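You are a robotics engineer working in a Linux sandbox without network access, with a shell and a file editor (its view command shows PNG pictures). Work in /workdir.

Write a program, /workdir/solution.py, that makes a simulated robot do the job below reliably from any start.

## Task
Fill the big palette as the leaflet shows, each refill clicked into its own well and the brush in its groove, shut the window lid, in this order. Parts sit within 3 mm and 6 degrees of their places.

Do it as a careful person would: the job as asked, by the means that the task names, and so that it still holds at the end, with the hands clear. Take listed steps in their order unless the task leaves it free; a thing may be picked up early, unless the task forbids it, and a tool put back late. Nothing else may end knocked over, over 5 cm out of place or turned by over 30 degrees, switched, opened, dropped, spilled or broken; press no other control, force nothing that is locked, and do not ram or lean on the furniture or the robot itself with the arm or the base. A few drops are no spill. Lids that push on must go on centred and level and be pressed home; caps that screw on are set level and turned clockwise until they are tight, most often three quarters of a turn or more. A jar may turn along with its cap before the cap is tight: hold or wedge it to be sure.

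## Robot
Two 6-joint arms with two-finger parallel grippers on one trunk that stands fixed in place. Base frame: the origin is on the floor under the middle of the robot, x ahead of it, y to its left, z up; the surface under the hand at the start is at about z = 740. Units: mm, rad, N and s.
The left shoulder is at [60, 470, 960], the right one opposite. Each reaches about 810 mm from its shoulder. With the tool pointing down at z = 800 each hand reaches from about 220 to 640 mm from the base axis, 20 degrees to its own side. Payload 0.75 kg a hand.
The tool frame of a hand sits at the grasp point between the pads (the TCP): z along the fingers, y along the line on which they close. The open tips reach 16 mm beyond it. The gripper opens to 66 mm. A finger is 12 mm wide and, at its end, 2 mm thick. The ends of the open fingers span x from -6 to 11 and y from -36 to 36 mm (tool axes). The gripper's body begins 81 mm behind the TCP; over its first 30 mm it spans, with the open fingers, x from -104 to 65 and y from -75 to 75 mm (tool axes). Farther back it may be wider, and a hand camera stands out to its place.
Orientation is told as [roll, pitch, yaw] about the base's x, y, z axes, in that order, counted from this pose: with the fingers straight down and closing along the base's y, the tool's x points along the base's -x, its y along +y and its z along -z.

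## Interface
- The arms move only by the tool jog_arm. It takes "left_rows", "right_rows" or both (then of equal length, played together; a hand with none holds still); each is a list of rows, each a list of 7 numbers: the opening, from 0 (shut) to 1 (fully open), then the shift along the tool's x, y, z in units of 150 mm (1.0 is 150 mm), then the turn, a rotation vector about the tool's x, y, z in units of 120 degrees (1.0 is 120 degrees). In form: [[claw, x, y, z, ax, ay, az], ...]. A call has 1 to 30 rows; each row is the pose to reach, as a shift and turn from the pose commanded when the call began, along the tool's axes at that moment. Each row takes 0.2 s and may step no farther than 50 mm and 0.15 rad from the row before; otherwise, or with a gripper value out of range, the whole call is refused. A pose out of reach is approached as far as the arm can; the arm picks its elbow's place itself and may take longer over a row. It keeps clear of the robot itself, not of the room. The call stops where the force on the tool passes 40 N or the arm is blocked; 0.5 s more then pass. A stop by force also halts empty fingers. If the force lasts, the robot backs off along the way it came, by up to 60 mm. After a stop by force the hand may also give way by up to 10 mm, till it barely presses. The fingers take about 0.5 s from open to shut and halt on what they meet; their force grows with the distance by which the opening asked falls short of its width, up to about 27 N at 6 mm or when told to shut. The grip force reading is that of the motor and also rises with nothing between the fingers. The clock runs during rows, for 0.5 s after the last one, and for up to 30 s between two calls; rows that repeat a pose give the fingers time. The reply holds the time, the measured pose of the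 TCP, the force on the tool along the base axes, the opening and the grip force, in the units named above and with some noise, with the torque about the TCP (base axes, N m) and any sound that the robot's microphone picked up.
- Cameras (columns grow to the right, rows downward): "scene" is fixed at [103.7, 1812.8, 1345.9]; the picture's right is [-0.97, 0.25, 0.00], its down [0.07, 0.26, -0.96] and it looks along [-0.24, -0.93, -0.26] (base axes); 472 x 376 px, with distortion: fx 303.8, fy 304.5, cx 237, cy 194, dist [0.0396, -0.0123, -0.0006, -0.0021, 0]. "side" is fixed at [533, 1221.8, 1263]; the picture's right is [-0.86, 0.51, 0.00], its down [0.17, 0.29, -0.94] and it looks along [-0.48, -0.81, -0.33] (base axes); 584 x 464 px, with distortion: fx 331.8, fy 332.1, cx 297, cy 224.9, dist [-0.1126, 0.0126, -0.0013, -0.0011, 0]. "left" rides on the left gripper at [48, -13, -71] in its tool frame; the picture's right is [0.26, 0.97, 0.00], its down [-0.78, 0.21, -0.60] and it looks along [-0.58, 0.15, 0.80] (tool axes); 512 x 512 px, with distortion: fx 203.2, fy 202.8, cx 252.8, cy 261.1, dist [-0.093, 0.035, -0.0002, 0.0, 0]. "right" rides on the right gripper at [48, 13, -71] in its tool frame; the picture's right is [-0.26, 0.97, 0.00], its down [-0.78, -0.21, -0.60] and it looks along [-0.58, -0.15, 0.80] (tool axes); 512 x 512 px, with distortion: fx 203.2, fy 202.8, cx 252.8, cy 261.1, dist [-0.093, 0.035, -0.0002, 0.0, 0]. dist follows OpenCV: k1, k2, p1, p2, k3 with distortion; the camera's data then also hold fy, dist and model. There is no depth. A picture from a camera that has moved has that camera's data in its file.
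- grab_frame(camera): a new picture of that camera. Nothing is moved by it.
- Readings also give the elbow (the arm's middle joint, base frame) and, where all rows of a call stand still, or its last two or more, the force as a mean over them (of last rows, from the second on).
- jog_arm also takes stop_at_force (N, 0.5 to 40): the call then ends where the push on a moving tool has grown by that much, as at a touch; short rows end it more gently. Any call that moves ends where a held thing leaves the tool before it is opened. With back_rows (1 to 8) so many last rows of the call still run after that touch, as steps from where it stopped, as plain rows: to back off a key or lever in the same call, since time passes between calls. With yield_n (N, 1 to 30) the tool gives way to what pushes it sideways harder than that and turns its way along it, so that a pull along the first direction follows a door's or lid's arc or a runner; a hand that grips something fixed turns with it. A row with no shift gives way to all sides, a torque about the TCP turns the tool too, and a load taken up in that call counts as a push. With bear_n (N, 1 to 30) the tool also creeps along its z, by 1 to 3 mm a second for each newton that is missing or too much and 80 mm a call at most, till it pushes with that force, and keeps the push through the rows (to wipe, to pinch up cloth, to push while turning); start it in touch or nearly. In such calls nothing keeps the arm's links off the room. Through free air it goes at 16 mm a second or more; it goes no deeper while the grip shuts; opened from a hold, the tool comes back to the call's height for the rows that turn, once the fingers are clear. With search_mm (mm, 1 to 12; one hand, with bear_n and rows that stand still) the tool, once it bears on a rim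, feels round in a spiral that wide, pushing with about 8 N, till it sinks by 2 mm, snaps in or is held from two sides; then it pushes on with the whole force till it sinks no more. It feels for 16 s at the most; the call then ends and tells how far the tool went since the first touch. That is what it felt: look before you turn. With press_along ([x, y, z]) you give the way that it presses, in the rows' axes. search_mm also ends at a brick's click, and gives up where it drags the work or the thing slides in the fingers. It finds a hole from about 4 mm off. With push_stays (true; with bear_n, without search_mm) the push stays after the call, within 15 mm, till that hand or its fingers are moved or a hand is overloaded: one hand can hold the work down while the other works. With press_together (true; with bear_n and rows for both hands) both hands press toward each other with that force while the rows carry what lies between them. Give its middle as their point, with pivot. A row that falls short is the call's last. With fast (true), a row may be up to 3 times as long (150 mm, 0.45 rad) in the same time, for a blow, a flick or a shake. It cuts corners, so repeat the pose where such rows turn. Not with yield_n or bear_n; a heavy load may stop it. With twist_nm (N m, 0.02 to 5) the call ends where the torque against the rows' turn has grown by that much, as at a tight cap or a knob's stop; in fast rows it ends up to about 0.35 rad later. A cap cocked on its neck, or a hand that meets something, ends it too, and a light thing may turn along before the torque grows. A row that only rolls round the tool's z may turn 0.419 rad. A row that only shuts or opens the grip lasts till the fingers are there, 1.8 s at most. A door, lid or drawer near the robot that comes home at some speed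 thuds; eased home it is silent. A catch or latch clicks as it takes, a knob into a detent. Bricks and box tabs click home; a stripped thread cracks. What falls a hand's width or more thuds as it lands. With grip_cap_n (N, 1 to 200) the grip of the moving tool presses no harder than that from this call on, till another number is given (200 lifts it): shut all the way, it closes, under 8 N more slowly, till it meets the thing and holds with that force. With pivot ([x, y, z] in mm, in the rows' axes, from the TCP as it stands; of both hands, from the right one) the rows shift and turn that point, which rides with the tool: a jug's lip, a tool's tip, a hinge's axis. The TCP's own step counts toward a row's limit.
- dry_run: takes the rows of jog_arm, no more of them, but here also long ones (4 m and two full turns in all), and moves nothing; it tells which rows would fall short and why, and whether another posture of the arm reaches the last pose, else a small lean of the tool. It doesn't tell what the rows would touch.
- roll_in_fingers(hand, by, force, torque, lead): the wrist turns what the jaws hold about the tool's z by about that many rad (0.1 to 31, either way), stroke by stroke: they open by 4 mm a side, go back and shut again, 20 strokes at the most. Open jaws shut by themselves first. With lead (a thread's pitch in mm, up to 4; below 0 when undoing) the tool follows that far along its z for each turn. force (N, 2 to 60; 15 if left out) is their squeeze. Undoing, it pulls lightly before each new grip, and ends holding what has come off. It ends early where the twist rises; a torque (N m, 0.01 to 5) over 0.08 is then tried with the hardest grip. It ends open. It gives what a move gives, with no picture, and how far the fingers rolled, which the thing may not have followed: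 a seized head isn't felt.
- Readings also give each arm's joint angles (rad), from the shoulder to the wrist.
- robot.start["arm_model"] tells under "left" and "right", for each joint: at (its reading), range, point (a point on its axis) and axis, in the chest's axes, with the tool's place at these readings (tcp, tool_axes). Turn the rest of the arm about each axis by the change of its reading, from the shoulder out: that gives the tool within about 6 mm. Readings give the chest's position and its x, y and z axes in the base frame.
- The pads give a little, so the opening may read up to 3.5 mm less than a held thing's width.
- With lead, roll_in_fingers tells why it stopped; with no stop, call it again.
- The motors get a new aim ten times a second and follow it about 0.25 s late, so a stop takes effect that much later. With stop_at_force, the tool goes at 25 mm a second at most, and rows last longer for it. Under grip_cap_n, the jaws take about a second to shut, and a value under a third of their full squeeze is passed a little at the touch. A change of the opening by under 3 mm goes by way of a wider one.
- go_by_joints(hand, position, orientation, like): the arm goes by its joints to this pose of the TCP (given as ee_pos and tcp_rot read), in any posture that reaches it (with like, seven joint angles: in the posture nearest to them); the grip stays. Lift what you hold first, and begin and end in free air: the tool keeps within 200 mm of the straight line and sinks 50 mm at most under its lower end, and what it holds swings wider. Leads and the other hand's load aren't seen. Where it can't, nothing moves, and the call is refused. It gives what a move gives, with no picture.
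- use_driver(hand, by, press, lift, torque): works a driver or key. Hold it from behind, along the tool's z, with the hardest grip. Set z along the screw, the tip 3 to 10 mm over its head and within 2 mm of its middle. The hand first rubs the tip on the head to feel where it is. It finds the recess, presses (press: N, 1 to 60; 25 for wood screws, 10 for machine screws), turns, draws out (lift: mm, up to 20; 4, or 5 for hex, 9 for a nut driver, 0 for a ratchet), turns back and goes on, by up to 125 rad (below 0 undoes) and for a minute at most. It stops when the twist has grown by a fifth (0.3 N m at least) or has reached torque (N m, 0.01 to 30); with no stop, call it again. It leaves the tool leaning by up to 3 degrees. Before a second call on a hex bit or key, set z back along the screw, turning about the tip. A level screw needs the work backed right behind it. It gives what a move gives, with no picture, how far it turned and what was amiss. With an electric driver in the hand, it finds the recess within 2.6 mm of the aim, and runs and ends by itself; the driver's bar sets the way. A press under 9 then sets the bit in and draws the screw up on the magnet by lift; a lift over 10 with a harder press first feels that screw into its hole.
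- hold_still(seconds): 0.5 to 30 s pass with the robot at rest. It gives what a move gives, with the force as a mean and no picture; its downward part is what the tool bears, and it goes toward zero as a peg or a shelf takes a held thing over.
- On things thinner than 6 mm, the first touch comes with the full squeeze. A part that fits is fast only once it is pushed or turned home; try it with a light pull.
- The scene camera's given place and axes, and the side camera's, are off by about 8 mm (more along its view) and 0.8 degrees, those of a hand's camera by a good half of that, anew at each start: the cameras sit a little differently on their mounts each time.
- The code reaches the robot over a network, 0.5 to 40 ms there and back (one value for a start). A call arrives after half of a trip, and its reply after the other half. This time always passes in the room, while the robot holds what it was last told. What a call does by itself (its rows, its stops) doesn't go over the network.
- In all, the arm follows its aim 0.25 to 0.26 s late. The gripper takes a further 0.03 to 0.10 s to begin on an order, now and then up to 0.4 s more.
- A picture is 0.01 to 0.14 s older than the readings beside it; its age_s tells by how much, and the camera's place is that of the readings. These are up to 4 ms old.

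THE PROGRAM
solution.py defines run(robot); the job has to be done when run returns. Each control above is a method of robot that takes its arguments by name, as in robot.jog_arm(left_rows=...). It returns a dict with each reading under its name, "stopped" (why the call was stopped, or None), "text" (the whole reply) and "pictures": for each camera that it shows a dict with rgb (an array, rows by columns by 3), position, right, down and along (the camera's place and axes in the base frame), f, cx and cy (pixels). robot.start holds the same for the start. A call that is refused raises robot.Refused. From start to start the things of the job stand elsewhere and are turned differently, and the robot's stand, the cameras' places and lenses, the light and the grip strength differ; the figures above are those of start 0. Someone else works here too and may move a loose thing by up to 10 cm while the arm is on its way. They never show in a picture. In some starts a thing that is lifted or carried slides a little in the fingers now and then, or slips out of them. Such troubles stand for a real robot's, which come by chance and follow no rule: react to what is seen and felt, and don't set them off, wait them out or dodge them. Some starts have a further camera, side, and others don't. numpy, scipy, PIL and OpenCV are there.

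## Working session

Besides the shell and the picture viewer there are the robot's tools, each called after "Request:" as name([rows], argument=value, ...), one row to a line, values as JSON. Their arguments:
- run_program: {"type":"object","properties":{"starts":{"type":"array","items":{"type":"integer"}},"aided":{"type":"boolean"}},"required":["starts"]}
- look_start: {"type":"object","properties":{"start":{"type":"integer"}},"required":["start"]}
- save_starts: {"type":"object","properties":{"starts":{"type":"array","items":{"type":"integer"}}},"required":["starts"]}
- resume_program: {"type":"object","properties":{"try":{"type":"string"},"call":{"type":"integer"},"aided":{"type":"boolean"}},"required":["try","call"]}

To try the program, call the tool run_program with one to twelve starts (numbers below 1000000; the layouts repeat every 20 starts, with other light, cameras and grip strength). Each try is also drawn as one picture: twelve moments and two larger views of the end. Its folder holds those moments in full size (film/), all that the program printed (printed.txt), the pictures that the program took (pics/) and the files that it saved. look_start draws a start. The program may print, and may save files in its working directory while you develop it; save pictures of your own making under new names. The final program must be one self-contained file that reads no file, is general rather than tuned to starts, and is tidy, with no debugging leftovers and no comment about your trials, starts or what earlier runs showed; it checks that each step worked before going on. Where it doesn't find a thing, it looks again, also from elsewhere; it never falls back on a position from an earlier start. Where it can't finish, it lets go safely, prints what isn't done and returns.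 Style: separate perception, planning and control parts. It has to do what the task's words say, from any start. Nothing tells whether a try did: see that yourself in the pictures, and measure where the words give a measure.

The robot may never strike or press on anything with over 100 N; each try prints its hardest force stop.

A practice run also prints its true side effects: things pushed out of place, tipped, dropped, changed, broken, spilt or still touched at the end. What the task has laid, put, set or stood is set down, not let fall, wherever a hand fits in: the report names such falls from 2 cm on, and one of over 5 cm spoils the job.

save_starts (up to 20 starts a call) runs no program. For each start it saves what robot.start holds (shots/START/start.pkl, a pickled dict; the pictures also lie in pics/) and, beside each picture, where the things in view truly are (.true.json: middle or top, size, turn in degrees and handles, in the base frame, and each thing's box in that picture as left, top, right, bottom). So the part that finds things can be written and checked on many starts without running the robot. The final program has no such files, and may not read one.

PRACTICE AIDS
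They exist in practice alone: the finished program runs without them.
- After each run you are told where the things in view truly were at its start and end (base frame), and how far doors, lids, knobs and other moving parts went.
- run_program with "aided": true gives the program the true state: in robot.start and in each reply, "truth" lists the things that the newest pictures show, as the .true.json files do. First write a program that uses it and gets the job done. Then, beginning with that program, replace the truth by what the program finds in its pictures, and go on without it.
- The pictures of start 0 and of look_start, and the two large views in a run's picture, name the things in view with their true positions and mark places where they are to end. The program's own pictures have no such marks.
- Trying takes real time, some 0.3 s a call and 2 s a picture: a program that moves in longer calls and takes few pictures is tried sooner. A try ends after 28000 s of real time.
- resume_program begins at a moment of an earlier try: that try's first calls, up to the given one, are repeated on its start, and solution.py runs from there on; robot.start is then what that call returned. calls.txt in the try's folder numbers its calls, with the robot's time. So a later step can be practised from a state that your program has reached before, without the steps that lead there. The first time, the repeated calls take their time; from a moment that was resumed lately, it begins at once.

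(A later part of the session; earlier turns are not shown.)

View /workdir/v/a.png

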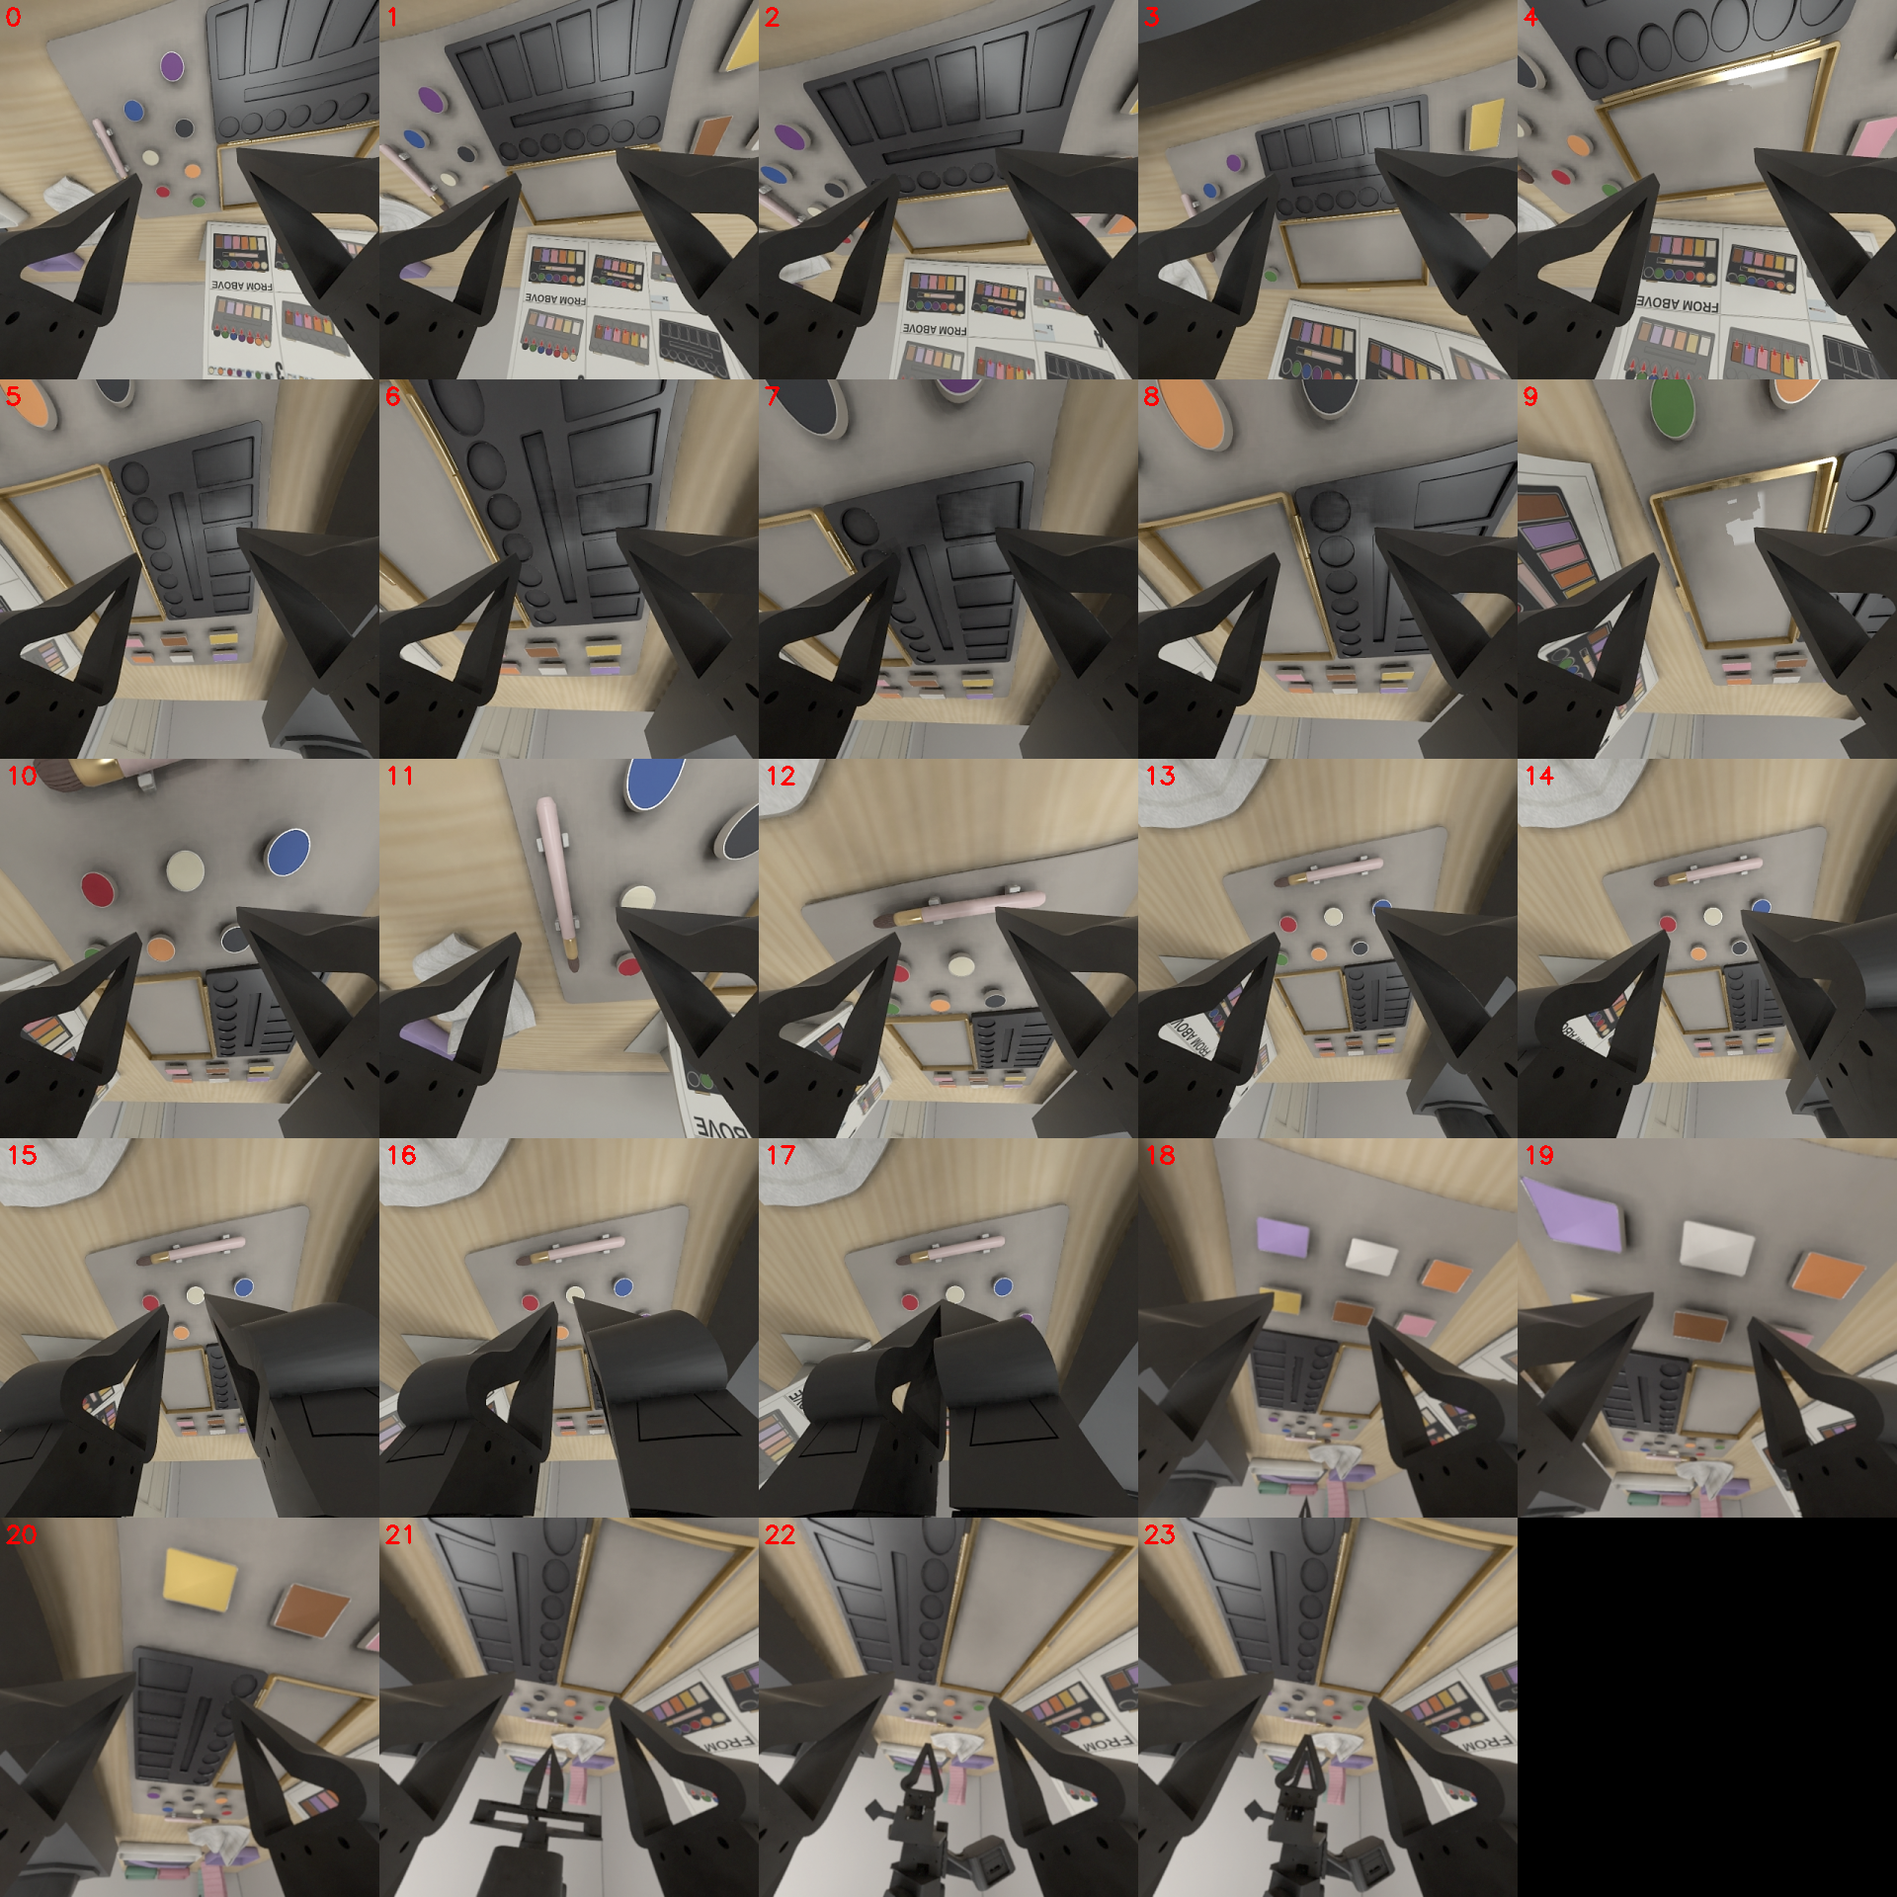

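```bash
cd /workdir; ls; ls src dev runs | head -100; wc -l src/*.py dev/*.py
```

```text
dev
pics
runs
shots
solution.py
src
start0
v
dev:
a1.py
a10.py
a2.py
a3.py
a4.py
a5.py
a6.py
a7.py
a8.py
a9.py
base.py
e1.py
e2.py
e3.py
ed.py
fing.py
geo.py
kin.py
lib.py
mont.py
x0.py
x1.py

runs:
002_start13
003_start0
004_start0
005_start0
005_start13
005_start17
005_start7
006_start0
007_start0
008_start0
009_start0

src:
10_geometry.py
20_parts.py
30_edges.py
40_tracker.py
70_arm.py
  121 src/10_geometry.py
   55 src/20_parts.py
  244 src/30_edges.py
  118 src/40_tracker.py
  133 src/70_arm.py
   20 dev/a1.py
   22 dev/a10.py
   38 dev/a2.py
   77 dev/a3.py
   24 dev/a4.py
   12 dev/a5.py
   52 dev/a6.py
   55 dev/a7.py
   23 dev/a8.py
   28 dev/a9.py
   38 dev/base.py
   16 dev/e1.py
   13 dev/e2.py
   21 dev/e3.py
   38 dev/ed.py
   68 dev/fing.py
   52 dev/geo.py
   30 dev/kin.py
   14 dev/lib.py
   12 dev/mont.py
   75 dev/x0.py
   55 dev/x1.py
 1454 total
```

```bash
cd /workdir; cat src/10_geometry.py src/20_parts.py src/30_edges.py
```

```text
import math
import re
from dataclasses import dataclass, field

import cv2
import numpy as np
from scipy.linalg import block_diag
from scipy.ndimage import gaussian_filter1d
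from scipy.optimize import linear_sum_assignment
from scipy.spatial import ConvexHull
from scipy.spatial.transform import Rotation

DEG = math.pi / 180
UP = np.array([0.0, 0.0, 1.0])


# ======================================================================================
# Geometry. Poses are 4 x 4 matrices, lengths are mm and angles rad.
# ======================================================================================

def turn(vector):
    """The rotation matrix of a rotation vector."""
    return cv2.Rodrigues(np.asarray(vector, float))[0]


def turn_vector(matrix):
    return Rotation.from_matrix(matrix).as_rotvec()


def pose(place=(0, 0, 0), axes=np.eye(3)):
    result = np.eye(4)
    result[:3, :3], result[:3, 3] = axes, place
    return result


def level_pose(x, y, z, yaw=0.0):
    return pose((x, y, z), turn(UP * yaw))


def inverse(a):
    return pose(-a[:3, :3].T @ a[:3, 3], a[:3, :3].T)


def carry(a, points):
    return np.asarray(points, float) @ a[:3, :3].T + a[:3, 3]


def nudged(a, step):
    """The pose shifted and turned about its own origin, along the outer frame's axes."""
    return pose(a[:3, 3] + step[:3], turn(step[3:]) @ a[:3, :3])


def raised(a, height):
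    return pose(a[:3, 3] + UP * height, a[:3, :3])


def step_between(a, b):
    """The step that nudges pose a to pose b."""
    return np.r_[b[:3, 3] - a[:3, 3], turn_vector(b[:3, :3] @ a[:3, :3].T)]


def lever(offset):
    """Turns the step of a pose into that of a pose which rides on it at this offset."""
    result = np.eye(6)
    result[:3, 3:] = np.cross(np.eye(3), offset).T
    return result


def yaw_of(a):
    return math.atan2(a[1, 0], a[0, 0])


def tilt_of(a):
    return math.acos(np.clip(a[2, 2], -1, 1))


def wrapped(angle, period=2 * math.pi):
    return (angle + period / 2) % period - period / 2


def orthonormal(columns):
    u, _, vt = np.linalg.svd(np.asarray(columns, float).T)
    return u @ vt


def spread(mm, degrees):
    """The covariance of a step with these standard deviations."""
    return np.diag(np.r_[np.broadcast_to(mm, 3), np.broadcast_to(degrees, 3) * DEG] ** 2)


class Solid:
    """A convex body, used to tell what it hides from a camera."""

    def __init__(self, corners, margin=0.0):
        self.planes = np.unique(ConvexHull(corners).equations.round(6), axis=0)
        self.planes[:, 3] -= margin

    def hides(self, place, eye, points):
        back = inverse(place)
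        eye, points = carry(back, eye), carry(back, points)
        start = self.planes[:, :3] @ eye + self.planes[:, 3]
        rate = (points - eye) @ self.planes[:, :3].T
        crossing = -start / np.where(np.abs(rate) < 1e-9, 1e-9, rate)
        enter = np.where(rate < 0, crossing, 0).max(axis=1, initial=0)
        leave = np.where(rate >= 0, crossing, 1).min(axis=1, initial=1)
        return enter < leave


def outline(half_x, half_y, is_round, spacing, corner=2.0):
    """Points round a circle or rectangle in the plane z = 0, and their outward normals."""
    if is_round:
        angles = np.linspace(0, 2 * math.pi, int(2 * math.pi * half_x / spacing), endpoint=False)
        normals = np.c_[np.cos(angles), np.sin(angles), 0 * angles]
        return normals * half_x, normals
    points, normals = [], []
    for normal, away, half in (((1, 0, 0), half_x, half_y), ((-1, 0, 0), half_x, half_y),
                               ((0, 1, 0), half_y, half_x), ((0, -1, 0), half_y, half_x)):
        along = np.linspace(corner - half, half - corner, max(3, int(2 * half / spacing)))
        points.append(np.multiply(normal, away) + np.outer(along, np.cross(UP, normal)))
        normals.append(np.tile(normal, (len(along), 1)))
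    return np.vstack(points), np.vstack(normals).astype(float)


# ======================================================================================
# The shapes of the product and of the gripper.
#
# All places are given in the palette's frame: the origin is the middle of its top face,
# x points to the hinge and z up. A hand's frame has the tool's axes and its origin
# between the fingertips. A refill's frame lies in the middle of its top face.
# ======================================================================================

@dataclass(frozen=True)
class Shape:
    name: str
    half_x: float
    half_y: float
    is_round: bool

    def outline(self, spacing, grow=0.0):
        return outline(self.half_x + grow, self.half_y + grow, self.is_round, spacing)

    def solid(self, height, margin):
        rim = outline(self.half_x, self.half_y, self.is_round, 7.0, corner=0.0)[0]
        return Solid(np.vstack([rim, rim - UP * height]), margin)


OBLONG = Shape("highlighter", 24.6, 14.1, False)
ROUND = Shape("eyeshadow", 13.0, 13.0, True)
REFILL_HEIGHT = 8.0
REFILL_RIM = 0.8
REFILL_SOLIDS = {shape: shape.solid(REFILL_HEIGHT, 1.2) for shape in (OBLONG, ROUND)}

PALETTE = Shape("palette", 67.4, 111.2, False)
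PALETTE_HEIGHT = 8.0
PALETTE_SOLID = PALETTE.solid(PALETTE_HEIGHT, -0.5)
WELL_DEPTH, WELL_CHAMFER, WELL_PLAY = 3.0, 1.0, 0.3
SEATED_TOP = REFILL_HEIGHT - WELL_DEPTH
WELLS = ([(OBLONG, np.array([-36.0, (2.5 - i) * 34.7, 0.0])) for i in range(6)]
         + [(ROUND, np.array([46.3, (3 - i) * 30.5, 0.0])) for i in range(7)])
GROOVE = Shape("groove", 6.2, 71.1, False)
GROOVE_MIDDLE = np.array([10.8, 0.0, 0.0])

BOARD = Shape("board", 150.0, 295.0, False)
BOARD_MIDDLE = np.array([70.0, 0.0, -PALETTE_HEIGHT])
BENCH_HEIGHT = 756.0

TIPS_IN_TOOL = pose((3.8, 0.0, 16.7))
FULL_OPENING = 66.0
FINGER_EDGES = (((3.4, 0.1, 0.15), (-4.9, -0.04, -0.15), 0.15, 8),
                ((-4.9, -0.04, -0.15), (-25.85, 5.8, -57.75), 0.04, 30),
                ((10.4, 13.96, -27.75), (5.1, 2.8, -1.75), 0.06, 20))
FINGER_PARTS = ([(x, y, 0) for x in (-5, 5) for y in (0, 2)]
                + [(x, y, -70) for x in (-30, 21) for y in (7, 32)],
                [(x, y, z) for x in (-26, 28) for y in (6, 31) for z in (-54, -100)])
FINGER_SOLIDS = {side: [Solid(np.multiply(part, (1, side, 1)), 1.5) for part in FINGER_PARTS]
                 for side in (-1, 1)}


# ======================================================================================
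# Perception: fitting the edges of a known shape to a picture.
# ======================================================================================

class Picture:
    """A camera picture in Lab colours, with its lens. Points are in the camera's frame."""

    def __init__(self, data):
        self.lab = cv2.cvtColor(np.asarray(data["rgb"], np.float32) / 255, cv2.COLOR_RGB2Lab)
        self.size = np.array(self.lab.shape[1::-1])
        self.focus = np.array([data["f"], data.get("fy", data["f"])])
        self.middle = np.array([data["cx"], data["cy"]])
        self.distortion = np.asarray(data.get("dist", np.zeros(5)), float)
        self.camera_as_read = pose(data["position"],
                                   orthonormal([data["right"], data["down"], data["along"]]))

    def project(self, points):
        flat = np.clip(points[..., :2] / np.maximum(points[..., 2:], 1e-3), -3, 3)
        x, y = flat[..., 0], flat[..., 1]
        k1, k2, p1, p2, k3 = self.distortion
        r2 = x * x + y * y
        gain = 1 + r2 * (k1 + r2 * (k2 + r2 * k3))
        bent = np.stack([x * gain + 2 * p1 * x * y + p2 * (r2 + 2 * x * x),
                         y * gain + 2 * p2 * x * y + p1 * (r2 + 2 * y * y)], axis=-1)
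        return bent * self.focus + self.middle

    def shows(self, points, border=5):
        pixels = self.project(points)
        inside = ((pixels > border) & (pixels < self.size - 1 - border)).all(axis=-1)
        return inside & (points[..., 2] > 10)

    def sample(self, pixels):
        pixels = np.asarray(pixels, np.float32)
        return cv2.remap(self.lab, pixels[..., 0], pixels[..., 1], cv2.INTER_CUBIC,
                         borderMode=cv2.BORDER_REPLICATE)


@dataclass
class Edges:
    """Points on edges. `tint` weighs the Lab gradient so that a clear edge gives about 1.

    An edge with a `band` is a dark stripe, which reaches that far to both sides."""
    points: np.ndarray
    tangents: np.ndarray
    outward: np.ndarray
    tint: np.ndarray
    band: np.ndarray

    @staticmethod
    def level(points, outward, tint, band=0.0):
        return Edges(points, np.cross(UP, outward), outward,
                     np.broadcast_to(tint, points.shape), np.broadcast_to(band, points.shape))

    @staticmethod
    def joined(groups):
        return Edges(*map(np.vstack, zip(*(vars(group).values() for group in groups))))

    def __len__(self):
        return len(self.points)

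    def __getitem__(self, chosen):
        return Edges(*(values[chosen] for values in vars(self).values()))

    def carried(self, a):
        axes = a[:3, :3].T
        return Edges(carry(a, self.points), self.tangents @ axes, self.outward @ axes,
                     self.tint, self.band @ axes)


@dataclass
class Fit:
    place: np.ndarray
    covariance: np.ndarray
    found: int = 0
    sought: int = 0

    @property
    def share(self):
        return self.found / max(self.sought, 1)


class EdgeFitter:
    """Finds the pose that lays a model's edges on those of a picture.

    Either the edges move (`camera` is then the camera's fixed pose), or the camera does
    (`camera` is then its pose on the moving hand)."""

    PITCH = 0.5
    NOISE = 1.0

    def __init__(self, picture, camera, camera_moves):
        self.picture, self.camera, self.camera_moves = picture, camera, camera_moves
        self.random = np.random.default_rng(0)

    def to_camera(self, place):
        return inverse(place @ self.camera) if self.camera_moves else inverse(self.camera) @ place

    def lay(self, edges, place):
        """Pixels of the edges, their normals there, and how a step shifts them along these."""
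        project, seen = self.picture.project, edges.carried(self.to_camera(place))
        pixels = project(seen.points)
        along = project(seen.points + 0.1 * seen.tangents) - pixels
        normals = np.c_[along[:, 1], -along[:, 0]]
        normals /= np.linalg.norm(normals, axis=1, keepdims=True) + 1e-12
        outward = ((project(seen.points + 0.1 * seen.outward) - pixels) * normals).sum(axis=1)
        normals *= np.where(outward < 0, -1, 1)[:, None]
        widths = 2 * np.abs(((project(seen.points + seen.band) - pixels) * normals).sum(axis=1))
        slopes = np.empty((len(edges), 6))
        for axis, size in enumerate((1e-2,) * 3 + (1e-4,) * 3):
            moved = carry(self.to_camera(nudged(place, np.eye(6)[axis] * size)), edges.points)
            slopes[:, axis] = ((project(moved) - pixels) * normals).sum(axis=1) / size
        return pixels, normals, widths, slopes

    def responses(self, edges, pixels, normals, widths, reach):
        """How much the picture looks like each edge, at offsets along its normal."""
        pad = 16
        steps = int(reach / self.PITCH) + pad
        offsets = np.arange(-steps, steps + 1) * self.PITCH
        line = pixels[:, None] + offsets[:, None] * normals[:, None]
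        side = normals[:, None, ::-1] * (1, -1)
        profile = sum(self.picture.sample(line + k * side) for k in (-1.2, 0.0, 1.2)) / 3
        slope = gaussian_filter1d((profile * edges.tint[:, None]).sum(axis=2), 0.8 / self.PITCH,
                                  axis=1, order=1) / self.PITCH
        half = np.round(np.clip(widths, 2.0, 10.0) / 2 / self.PITCH).astype(int)[:, None]
        columns = np.arange(pad, len(offsets) - pad)[None]
        stripe = (np.take_along_axis(slope, columns + half, 1)
                  - np.take_along_axis(slope, columns - half, 1))
        is_stripe = np.abs(edges.band).any(axis=1, keepdims=True)
        return offsets[pad:-pad], np.where(is_stripe, stripe, slope[:, pad:-pad])

    def search(self, edges, place, covariance):
        """The pose, among those the covariance allows, with the strongest edges."""
        pixels, normals, widths, slopes = self.lay(edges, place)
        root = np.linalg.cholesky(covariance)
        slopes = slopes @ root
        doubt = np.percentile(np.linalg.norm(slopes, axis=1), 80)
        if doubt < 0.8:
            return place
        reach = min(3.5 * doubt + 2, 36)
        offsets, response = self.responses(edges, pixels, normals, widths, reach)
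        strength, rows = np.clip(response, 0, 3) ** 0.7, np.arange(len(edges))
        mean, scatter = np.zeros(6), 1.5 * np.eye(6)
        for _ in range(9):
            blur = np.median(np.linalg.norm(slopes @ scatter, axis=1)) * 0.25
            soft = gaussian_filter1d(strength, max(blur, 0.5) / self.PITCH, axis=1)
            tries = mean + self.random.standard_normal((500, 6)) @ scatter.T
            columns = np.rint((tries @ slopes.T - offsets[0]) / self.PITCH).astype(int)
            score = soft[rows, np.clip(columns, 0, len(offsets) - 1)].sum(axis=1)
            best = tries[np.argsort(0.25 * (tries ** 2).sum(axis=1) - score)[:40]]
            mean = best.mean(axis=0)
            scatter = np.linalg.cholesky(1.3 * np.cov(best.T) + 1e-8 * np.eye(6))
        return nudged(place, root @ mean)

    def match(self, edges, place, reach):
        """For each edge: the offset of its likeliest match, its weight, and the slopes."""
        pixels, normals, widths, slopes = self.lay(edges, place)
        offsets, response = self.responses(edges, pixels, normals, widths, reach + 1)
        middle = response[:, 1:-1]
        is_peak = (middle >= response[:, :-2]) & (middle > response[:, 2:])
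        likely = np.where(is_peak, middle, 0) * np.exp(-0.5 * (offsets[1:-1] / reach) ** 2)
        column, rows = likely.argmax(axis=1) + 1, np.arange(len(edges))
        before, peak, after = (response[rows, column + k] for k in (-1, 0, 1))
        shift = 0.5 * (after - before) / np.maximum(2 * peak - before - after, 1e-6)
        weights = np.clip(peak, 0, 1) ** 2 * (likely.max(axis=1) > 0.3)
        return offsets[column] + np.clip(shift, -1, 1) * self.PITCH, weights, slopes

    def fit(self, edges_at, guess, covariance):
        """Fit the edges that `edges_at(pose)` gives, beginning at a guess."""
        place, prior, edges = guess, np.linalg.inv(covariance), edges_at(guess)
        if len(edges) < 8:
            return Fit(guess, covariance)
        place = self.search(edges, guess, covariance)
        for reach in (3.5, 2.5, 1.5, 1.5):
            edges = edges_at(place) if reach > 2 else edges
            if len(edges) < 8:
                return Fit(guess, covariance)
            offsets, weights, slopes = self.match(edges, place, reach)
            drift, step = step_between(guess, place), np.zeros(6)
            for softness in (reach, reach / 2, reach / 3, reach / 3):
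                misses = offsets - slopes @ step
                trust = weights / (1 + (misses / softness) ** 2) ** 1.5 / self.NOISE ** 2
                information = prior + slopes.T @ (slopes * trust[:, None])
                step = np.linalg.solve(information, slopes.T @ (trust * offsets) - prior @ drift)
            place = nudged(place, step)
        found = int(((np.abs(offsets - slopes @ step) < 0.8) & (weights > 0.25)).sum())
        return Fit(place, np.linalg.inv(information), found, len(edges))


DARK_INSIDE = np.array([0.25, 0.0, 0.0])


def finger_edges(opening):
    groups = []
    for side in (-1, 1):
        for start, end, skip, count in FINGER_EDGES:
            start, end = (np.add(p, (0, opening / 2, 0)) * (1, side, 1) for p in (start, end))
            points = start + np.outer(np.linspace(skip, 1 - skip, count), end - start)
            tangents = np.tile((end - start) / np.linalg.norm(end - start), (count, 1))
            inner = np.array([-1.0, side * (opening / 2 + 12), -35.0])
            outward = (points - inner) / 40
            groups.append(Edges(points, tangents, outward, np.tile(DARK_INSIDE, (count, 1)),
                                0 * points))
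    return Edges.joined(groups)


def hollow_edges(shape, middle, eye):
    """The dark stripe that the chamfer and the wall of a well make, seen from a point."""
    rim, outward = shape.outline(3.5, WELL_PLAY + WELL_CHAMFER)
    rim = rim + middle
    slant = ((rim - eye) * outward).sum(axis=1) / max(eye[2], 1.0)
    foot = rim - outward * WELL_CHAMFER - np.outer(np.where(slant > 0, WELL_DEPTH, WELL_CHAMFER), UP)
    stripes = Edges.level((rim + foot) / 2, outward, (0.55, 0, 0), (rim - foot) / 2)
    return stripes[(slant > -0.35) & (slant < 1.8)]


def palette_edges(eye):
    """The palette's dark outline, but for the side with the hinge."""
    points, outward = PALETTE.outline(4.0)
    near = ((eye - points) * outward).sum(axis=1) > 0
    points = points - np.outer(near * PALETTE_HEIGHT, UP)
    on_straight = np.abs(np.abs(points[:, :2]) - (PALETTE.half_x, PALETTE.half_y)).max(axis=1) > 6
    return Edges.level(points, outward, DARK_INSIDE)[on_straight & (outward[:, 0] < 0.5)]


def board_edges(eye):
    """The grey board's outline on the warmer table top."""
    points, outward = BOARD.outline(9.0)
    points = points + BOARD_MIDDLE
    far = ((eye - points) * outward).sum(axis=1) < 0
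    on_straight = np.abs(np.abs(points - BOARD_MIDDLE)[:, :2] - (BOARD.half_x, BOARD.half_y)).max(axis=1) > 14
    by_lid = (outward[:, 0] > 0.5) & (np.abs(points[:, 1]) < PALETTE.half_y + 25)
    return Edges.level(points, outward, (0, 0.05, 0.4))[far & on_straight & ~by_lid]


def refill_edges(shape, colour, spacing=2.5):
    """The border of a refill's powder; `colour` is its Lab difference from the board."""
    chroma = np.hypot(*colour[1:])
    if chroma > 8:
        tint, inset = np.r_[0, -colour[1:]] / chroma / (0.12 * chroma), REFILL_RIM
    else:
        tint, inset = -np.sign(colour[0]) * DARK_INSIDE, REFILL_RIM * (colour[0] < 0)
    return Edges.level(*shape.outline(spacing, -inset), tint)
```

```bash
cd /workdir; cat src/40_tracker.py src/70_arm.py
```

```text
# ======================================================================================
# Perception: where a hand truly is, relative to the bench and the palette.
# ======================================================================================

class ArmModel:
    """The kinematics of one arm, in the base frame."""

    JOINTS = [0, 1, 3, 4, 5, 6]

    def __init__(self, start, side):
        data = start["arm_model"][side]
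        chest = pose(start["chest position"], orthonormal(start["chest axes"]))
        self.rest = np.array(data["at"])[self.JOINTS]
        self.limits = np.array(data["range"])[self.JOINTS]
        self.points = carry(chest, data["point"])[self.JOINTS]
        self.axes = (np.array(data["axis"]) @ chest[:3, :3].T)[self.JOINTS]
        self.axes /= np.linalg.norm(self.axes, axis=1, keepdims=True)
        self.rest_tool = chest @ pose(data["tcp"], orthonormal(data["tool_axes"]))

    def forward(self, joints, point=np.eye(4)):
        """The pose of a frame on the tool, and the step it makes per rad of each joint."""
        moved, points, axes = np.eye(4), [], []
        for angle, on_axis, axis in zip(joints - self.rest, self.points, self.axes):
            points.append(carry(moved, on_axis))
            axes.append(moved[:3, :3] @ axis)
            about = turn(axis * angle)
            moved = moved @ pose(on_axis - about @ on_axis, about)
        place = moved @ self.rest_tool @ point
        return place, np.c_[np.cross(axes, place[:3, 3] - np.array(points)), axes].T


def solve_joints(forward, goal, joints):
    """The joint angles, next to the given ones, at which `forward` gives the goal, or None."""
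    for _ in range(30):
        place, slopes = forward(joints)
        miss = step_between(place, goal)
        if np.abs(miss * (1, 1, 1, 200, 200, 200)).max() < 0.01:
            return joints
        step = np.linalg.lstsq(slopes, miss, rcond=None)[0]
        joints = joints + step * min(1.0, 0.4 / np.abs(step).max())
    return None


class HandTracker:
    """A Kalman filter for what lies between an arm's joint readings and its hand's pose.

    Its state: the palette's slip on the bench, the bench's place, offsets of the joints, their
    sag under the hand's weight, the hand's seat on the wrist, and a rest that fades with distance."""

    PALETTE, BENCH, OFFSETS, SAG, SEAT, LOCAL = (slice(6 * i, 6 * i + 6) for i in range(6))
    LOCAL_SPREAD, LOCAL_RANGE = spread(0.35, 0.15), 60.0
    HAND_WEIGHT = pose((0, 0, -130))

    def __init__(self, model):
        self.model, self.state, self.last_seen_at = model, np.zeros(36), np.zeros(3)
        self.covariance = block_diag(
            spread(0, 0), spread((5, 5, 3), 0.3),
            np.diag(np.array([1, 0.5, 0.5, 3, 2, 3]) * DEG) ** 2,
            np.diag([1e-7, 1e-5, 2e-5, 1e-4, 1e-4, 1e-7]) ** 2, spread((0.7, 0.7, 1.5), 0.4),
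            self.LOCAL_SPREAD)

    def doubt_palette(self, mm, degrees):
        """Allow for a slip of the palette of at least this size."""
        diagonal = np.arange(6)
        self.covariance[diagonal, diagonal] = np.maximum(
            self.covariance[diagonal, diagonal], spread((mm, mm, 0), (0, 0, degrees)).diagonal())

    def forward(self, joints, with_state_slopes=False):
        """The hand's pose on the bench, and its step per rad of each joint."""
        torques = -self.model.forward(joints, self.HAND_WEIGHT)[1][2]
        bent = joints + self.state[self.OFFSETS] + self.state[self.SAG] * torques
        hand, slopes = self.model.forward(bent, nudged(TIPS_IN_TOOL, self.state[self.SEAT]))
        hand = nudged(np.eye(4), self.state[self.BENCH]) @ raised(hand, -BENCH_HEIGHT)
        memory = math.exp(-np.linalg.norm(hand[:3, 3] - self.last_seen_at) / self.LOCAL_RANGE)
        hand = nudged(hand, memory * self.state[self.LOCAL])
        if not with_state_slopes:
            return hand, slopes
        by_seat = block_diag(hand[:3, :3], hand[:3, :3])
        return hand, np.c_[lever(hand[:3, 3]), slopes, slopes * torques, by_seat, np.eye(6)], memory

    def seen_from(self, palette, joints):
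        """The hand's pose as it seems if the palette is taken to lie there, and its slopes."""
        hand, slopes, _ = self.forward(joints, True)
        hand = palette @ inverse(nudged(palette, self.state[self.PALETTE])) @ hand
        return hand, np.c_[-lever(hand[:3, 3] - palette[:3, 3]), slopes]

    def expect(self, joints, palette):
        """What a fit of the hand's pose to the palette's edges should give."""
        hand, _, memory = self.forward(joints, True)
        self.state[self.LOCAL] *= memory
        self.covariance[self.LOCAL] *= memory
        self.covariance[:, self.LOCAL] *= memory
        self.covariance[self.LOCAL, self.LOCAL] += (1.05 - memory ** 2) * self.LOCAL_SPREAD
        self.last_seen_at = hand[:3, 3]
        hand, slopes = self.seen_from(palette, joints)
        return Fit(hand, slopes @ self.covariance @ slopes.T)

    def learn(self, joints, palette, prior, fit):
        """Take in a fit that began from `prior`, and return the palette's new pose."""
        seen = np.linalg.inv(fit.covariance) - np.linalg.inv(prior.covariance)
        noise = np.linalg.inv(seen + np.linalg.inv(spread(300, 100)))
        measured = noise @ np.linalg.solve(fit.covariance, step_between(prior.place, fit.place))
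        noise += spread(0.15, 0.06)
        before = self.state
        for _ in range(3):
            hand, slopes = self.seen_from(palette, joints)
            miss = measured - step_between(prior.place, hand) + slopes @ (self.state - before)
            gain = np.linalg.solve(slopes @ self.covariance @ slopes.T + noise,
                                   slopes @ self.covariance).T
            self.state = before + gain @ miss
            self.last_seen_at = self.forward(joints)[0][:3, 3]
        self.covariance = self.covariance - gain @ slopes @ self.covariance
        self.covariance = (self.covariance + self.covariance.T) / 2
        palette = nudged(palette, self.state[self.PALETTE])
        self.state[self.PALETTE] = 0
        return palette


# ======================================================================================
# Control: one arm. Goals are poses of the hand in the palette's frame.
# ======================================================================================

class Trouble(Exception):
    """A step did not work."""


class Arm:
    FRICTION = np.array([4.0, 10.5, 4.5, 4.0, 4.0, 4.0]) * 1e-3
    STIFFNESS = np.array([43.0, 265.0, 227.0, 10.0, 37.0, 10.4]) * 1e3
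    ROW_MM, ROW_RAD, MOST_ROWS = 150.0, 120 * DEG, 30
    TOOL_AT_REST = np.diag([-1.0, 1.0, -1.0])

    def __init__(self, robot, side):
        self.robot, self.side = robot, side
        self.model = ArmModel(robot.start, side)
        self.tracker = HandTracker(self.model)
        self.heard = []
        self.take(robot.start)
        self.aim, self.droop = self.joints, np.zeros(6)
        self.claw = min(self.opening / FULL_OPENING, 1.0)

    def take(self, reply):
        self.reply = reply
        self.heard += [word for line in reply["text"].splitlines() if line.startswith("heard:")
                       for word in re.findall("[a-z]+", line[6:])]
        self.opening = reply[f"{self.side}_grip_width"]
        self.force = np.array(reply[f"{self.side}_wrist_force"])
        coarse = np.array(reply[f"{self.side}_joint angles"])[ArmModel.JOINTS]
        axes = Rotation.from_euler("xyz", reply[f"{self.side}_tcp_rot"]).as_matrix()
        tool = pose(reply[f"{self.side}_ee_pos"], axes @ self.TOOL_AT_REST)
        fine = solve_joints(self.model.forward, tool, coarse)
        self.joints = coarse if fine is None else fine

    @property
    def hand(self):
        return self.tracker.forward(self.joints)[0]

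    def snap(self):
        return Picture(self.robot.grab_frame(camera=self.side)["pictures"][self.side])

    def play(self, aims, **options):
        """Send joint aims as rows; tell if all of them were run."""
        aims = [self.aim] + list(aims)
        tools = [self.model.forward(aim)[0] for aim in aims]
        rows = []
        for index in range(1, len(aims)):
            step = step_between(tools[index - 1], tools[index])
            count = math.ceil(max(np.linalg.norm(step[:3]) / 42, np.linalg.norm(step[3:]) / 0.135, 1))
            rows += list(np.linspace(aims[index - 1], aims[index], count + 1)[1:])
        for first in range(0, len(rows), self.MOST_ROWS):
            if not self.send(rows[first:first + self.MOST_ROWS], options):
                return False
        return True

    def send(self, aims, options):
        back = inverse(self.model.forward(self.aim)[0])
        steps = [back @ self.model.forward(aim)[0] for aim in aims]
        rows = [[float(value) for value in (self.claw, *step[:3, 3] / self.ROW_MM,
                                            *turn_vector(step[:3, :3]) / self.ROW_RAD)]
                for step in steps]
        self.take(self.robot.jog_arm(**{f"{self.side}_rows": rows}, **options))
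        self.aim = self.joints if self.reply["stopped"] else aims[-1]
        return not self.reply["stopped"]

    def path(self, goals, stride):
        """Joint angles along straight lines through the goals."""
        place, joints, path = self.hand, self.joints, []
        for goal in goals:
            step = step_between(place, goal)
            count = math.ceil(max(np.linalg.norm(step[:3]) / stride,
                                  np.linalg.norm(step[3:]) / 0.11, 1e-6))
            for share in np.arange(1, count + 1) / count:
                joints = solve_joints(self.tracker.forward, nudged(place, step * share), joints)
                if joints is None:
                    raise Trouble(f"the {self.side} arm does not reach there")
                path.append(joints)
            place = goal
        return path

    def follow(self, path, free=True, **options):
        """Run along joint angles, leading each joint by its friction."""
        headings, aims = np.zeros(6), []
        for before, joints in zip([self.joints] + path, path):
            headings = np.clip(headings + (joints - before) / 0.002, -1, 1)
            aims.append(joints - self.droop + headings * self.FRICTION)
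        if not self.play(aims + aims[-1:], **options):
            return False
        if free:
            lag = self.joints - self.aim
            self.droop += 0.4 * np.abs(headings) * (lag + headings * self.FRICTION - self.droop)
        return True

    def move(self, *goals, stride=25.0, **options):
        return self.follow(self.path(goals, stride), **options)

    def settle(self, goal, tolerance=(0.6, 0.6, 1.0), tries=8):
        """Correct the hand's place until it is that near the goal; tell if it got there."""
        scale = np.r_[tolerance, np.full(3, 1.2 * DEG)]
        for _ in range(tries):
            hand, slopes = self.tracker.forward(self.joints)
            miss, slopes = step_between(hand, goal) / scale, slopes / scale[:, None]
            if np.abs(miss).max() < 1:
                return True
            self.follow([self.joints + fewest_joints(slopes, miss)])
        return np.abs(step_between(self.hand, goal) / scale).max() < 1

    def push(self, goal, force, rows=2):
        """Aim so that the hand, resting on something at the goal, bears on it with this force."""
        joints = self.path([goal], 50.0)[-1]
        bend = self.tracker.forward(joints)[1][:3].T @ force / self.STIFFNESS
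        headings = np.clip((joints - self.joints) / 0.002 + bend / 0.004, -1, 1)
        aim = joints - self.droop + bend + headings * self.FRICTION
        return self.play(list(np.linspace(self.aim, aim, rows + 1)[1:]))

    def grip(self, opening, rows=2, **options):
        self.claw = float(np.clip(opening / FULL_OPENING, 0, 1))
        return self.play([self.aim] * rows, **options)


def fewest_joints(slopes, miss, jitter=0.002):
    """The joint step with the least expected miss, given that each joint that moves jitters."""
    best = (np.inf, None)
    for mask in range(1, 64):
        used = (mask >> np.arange(6)) & 1 > 0
        step = np.zeros(6)
        step[used] = np.linalg.lstsq(slopes[:, used], miss, rcond=None)[0]
        cost = ((slopes @ step - miss) ** 2).sum() + 0.5 * ((slopes[:, used] * jitter) ** 2).sum()
        best = min(best, (cost, step), key=lambda option: option[0])
    return best[1]
```

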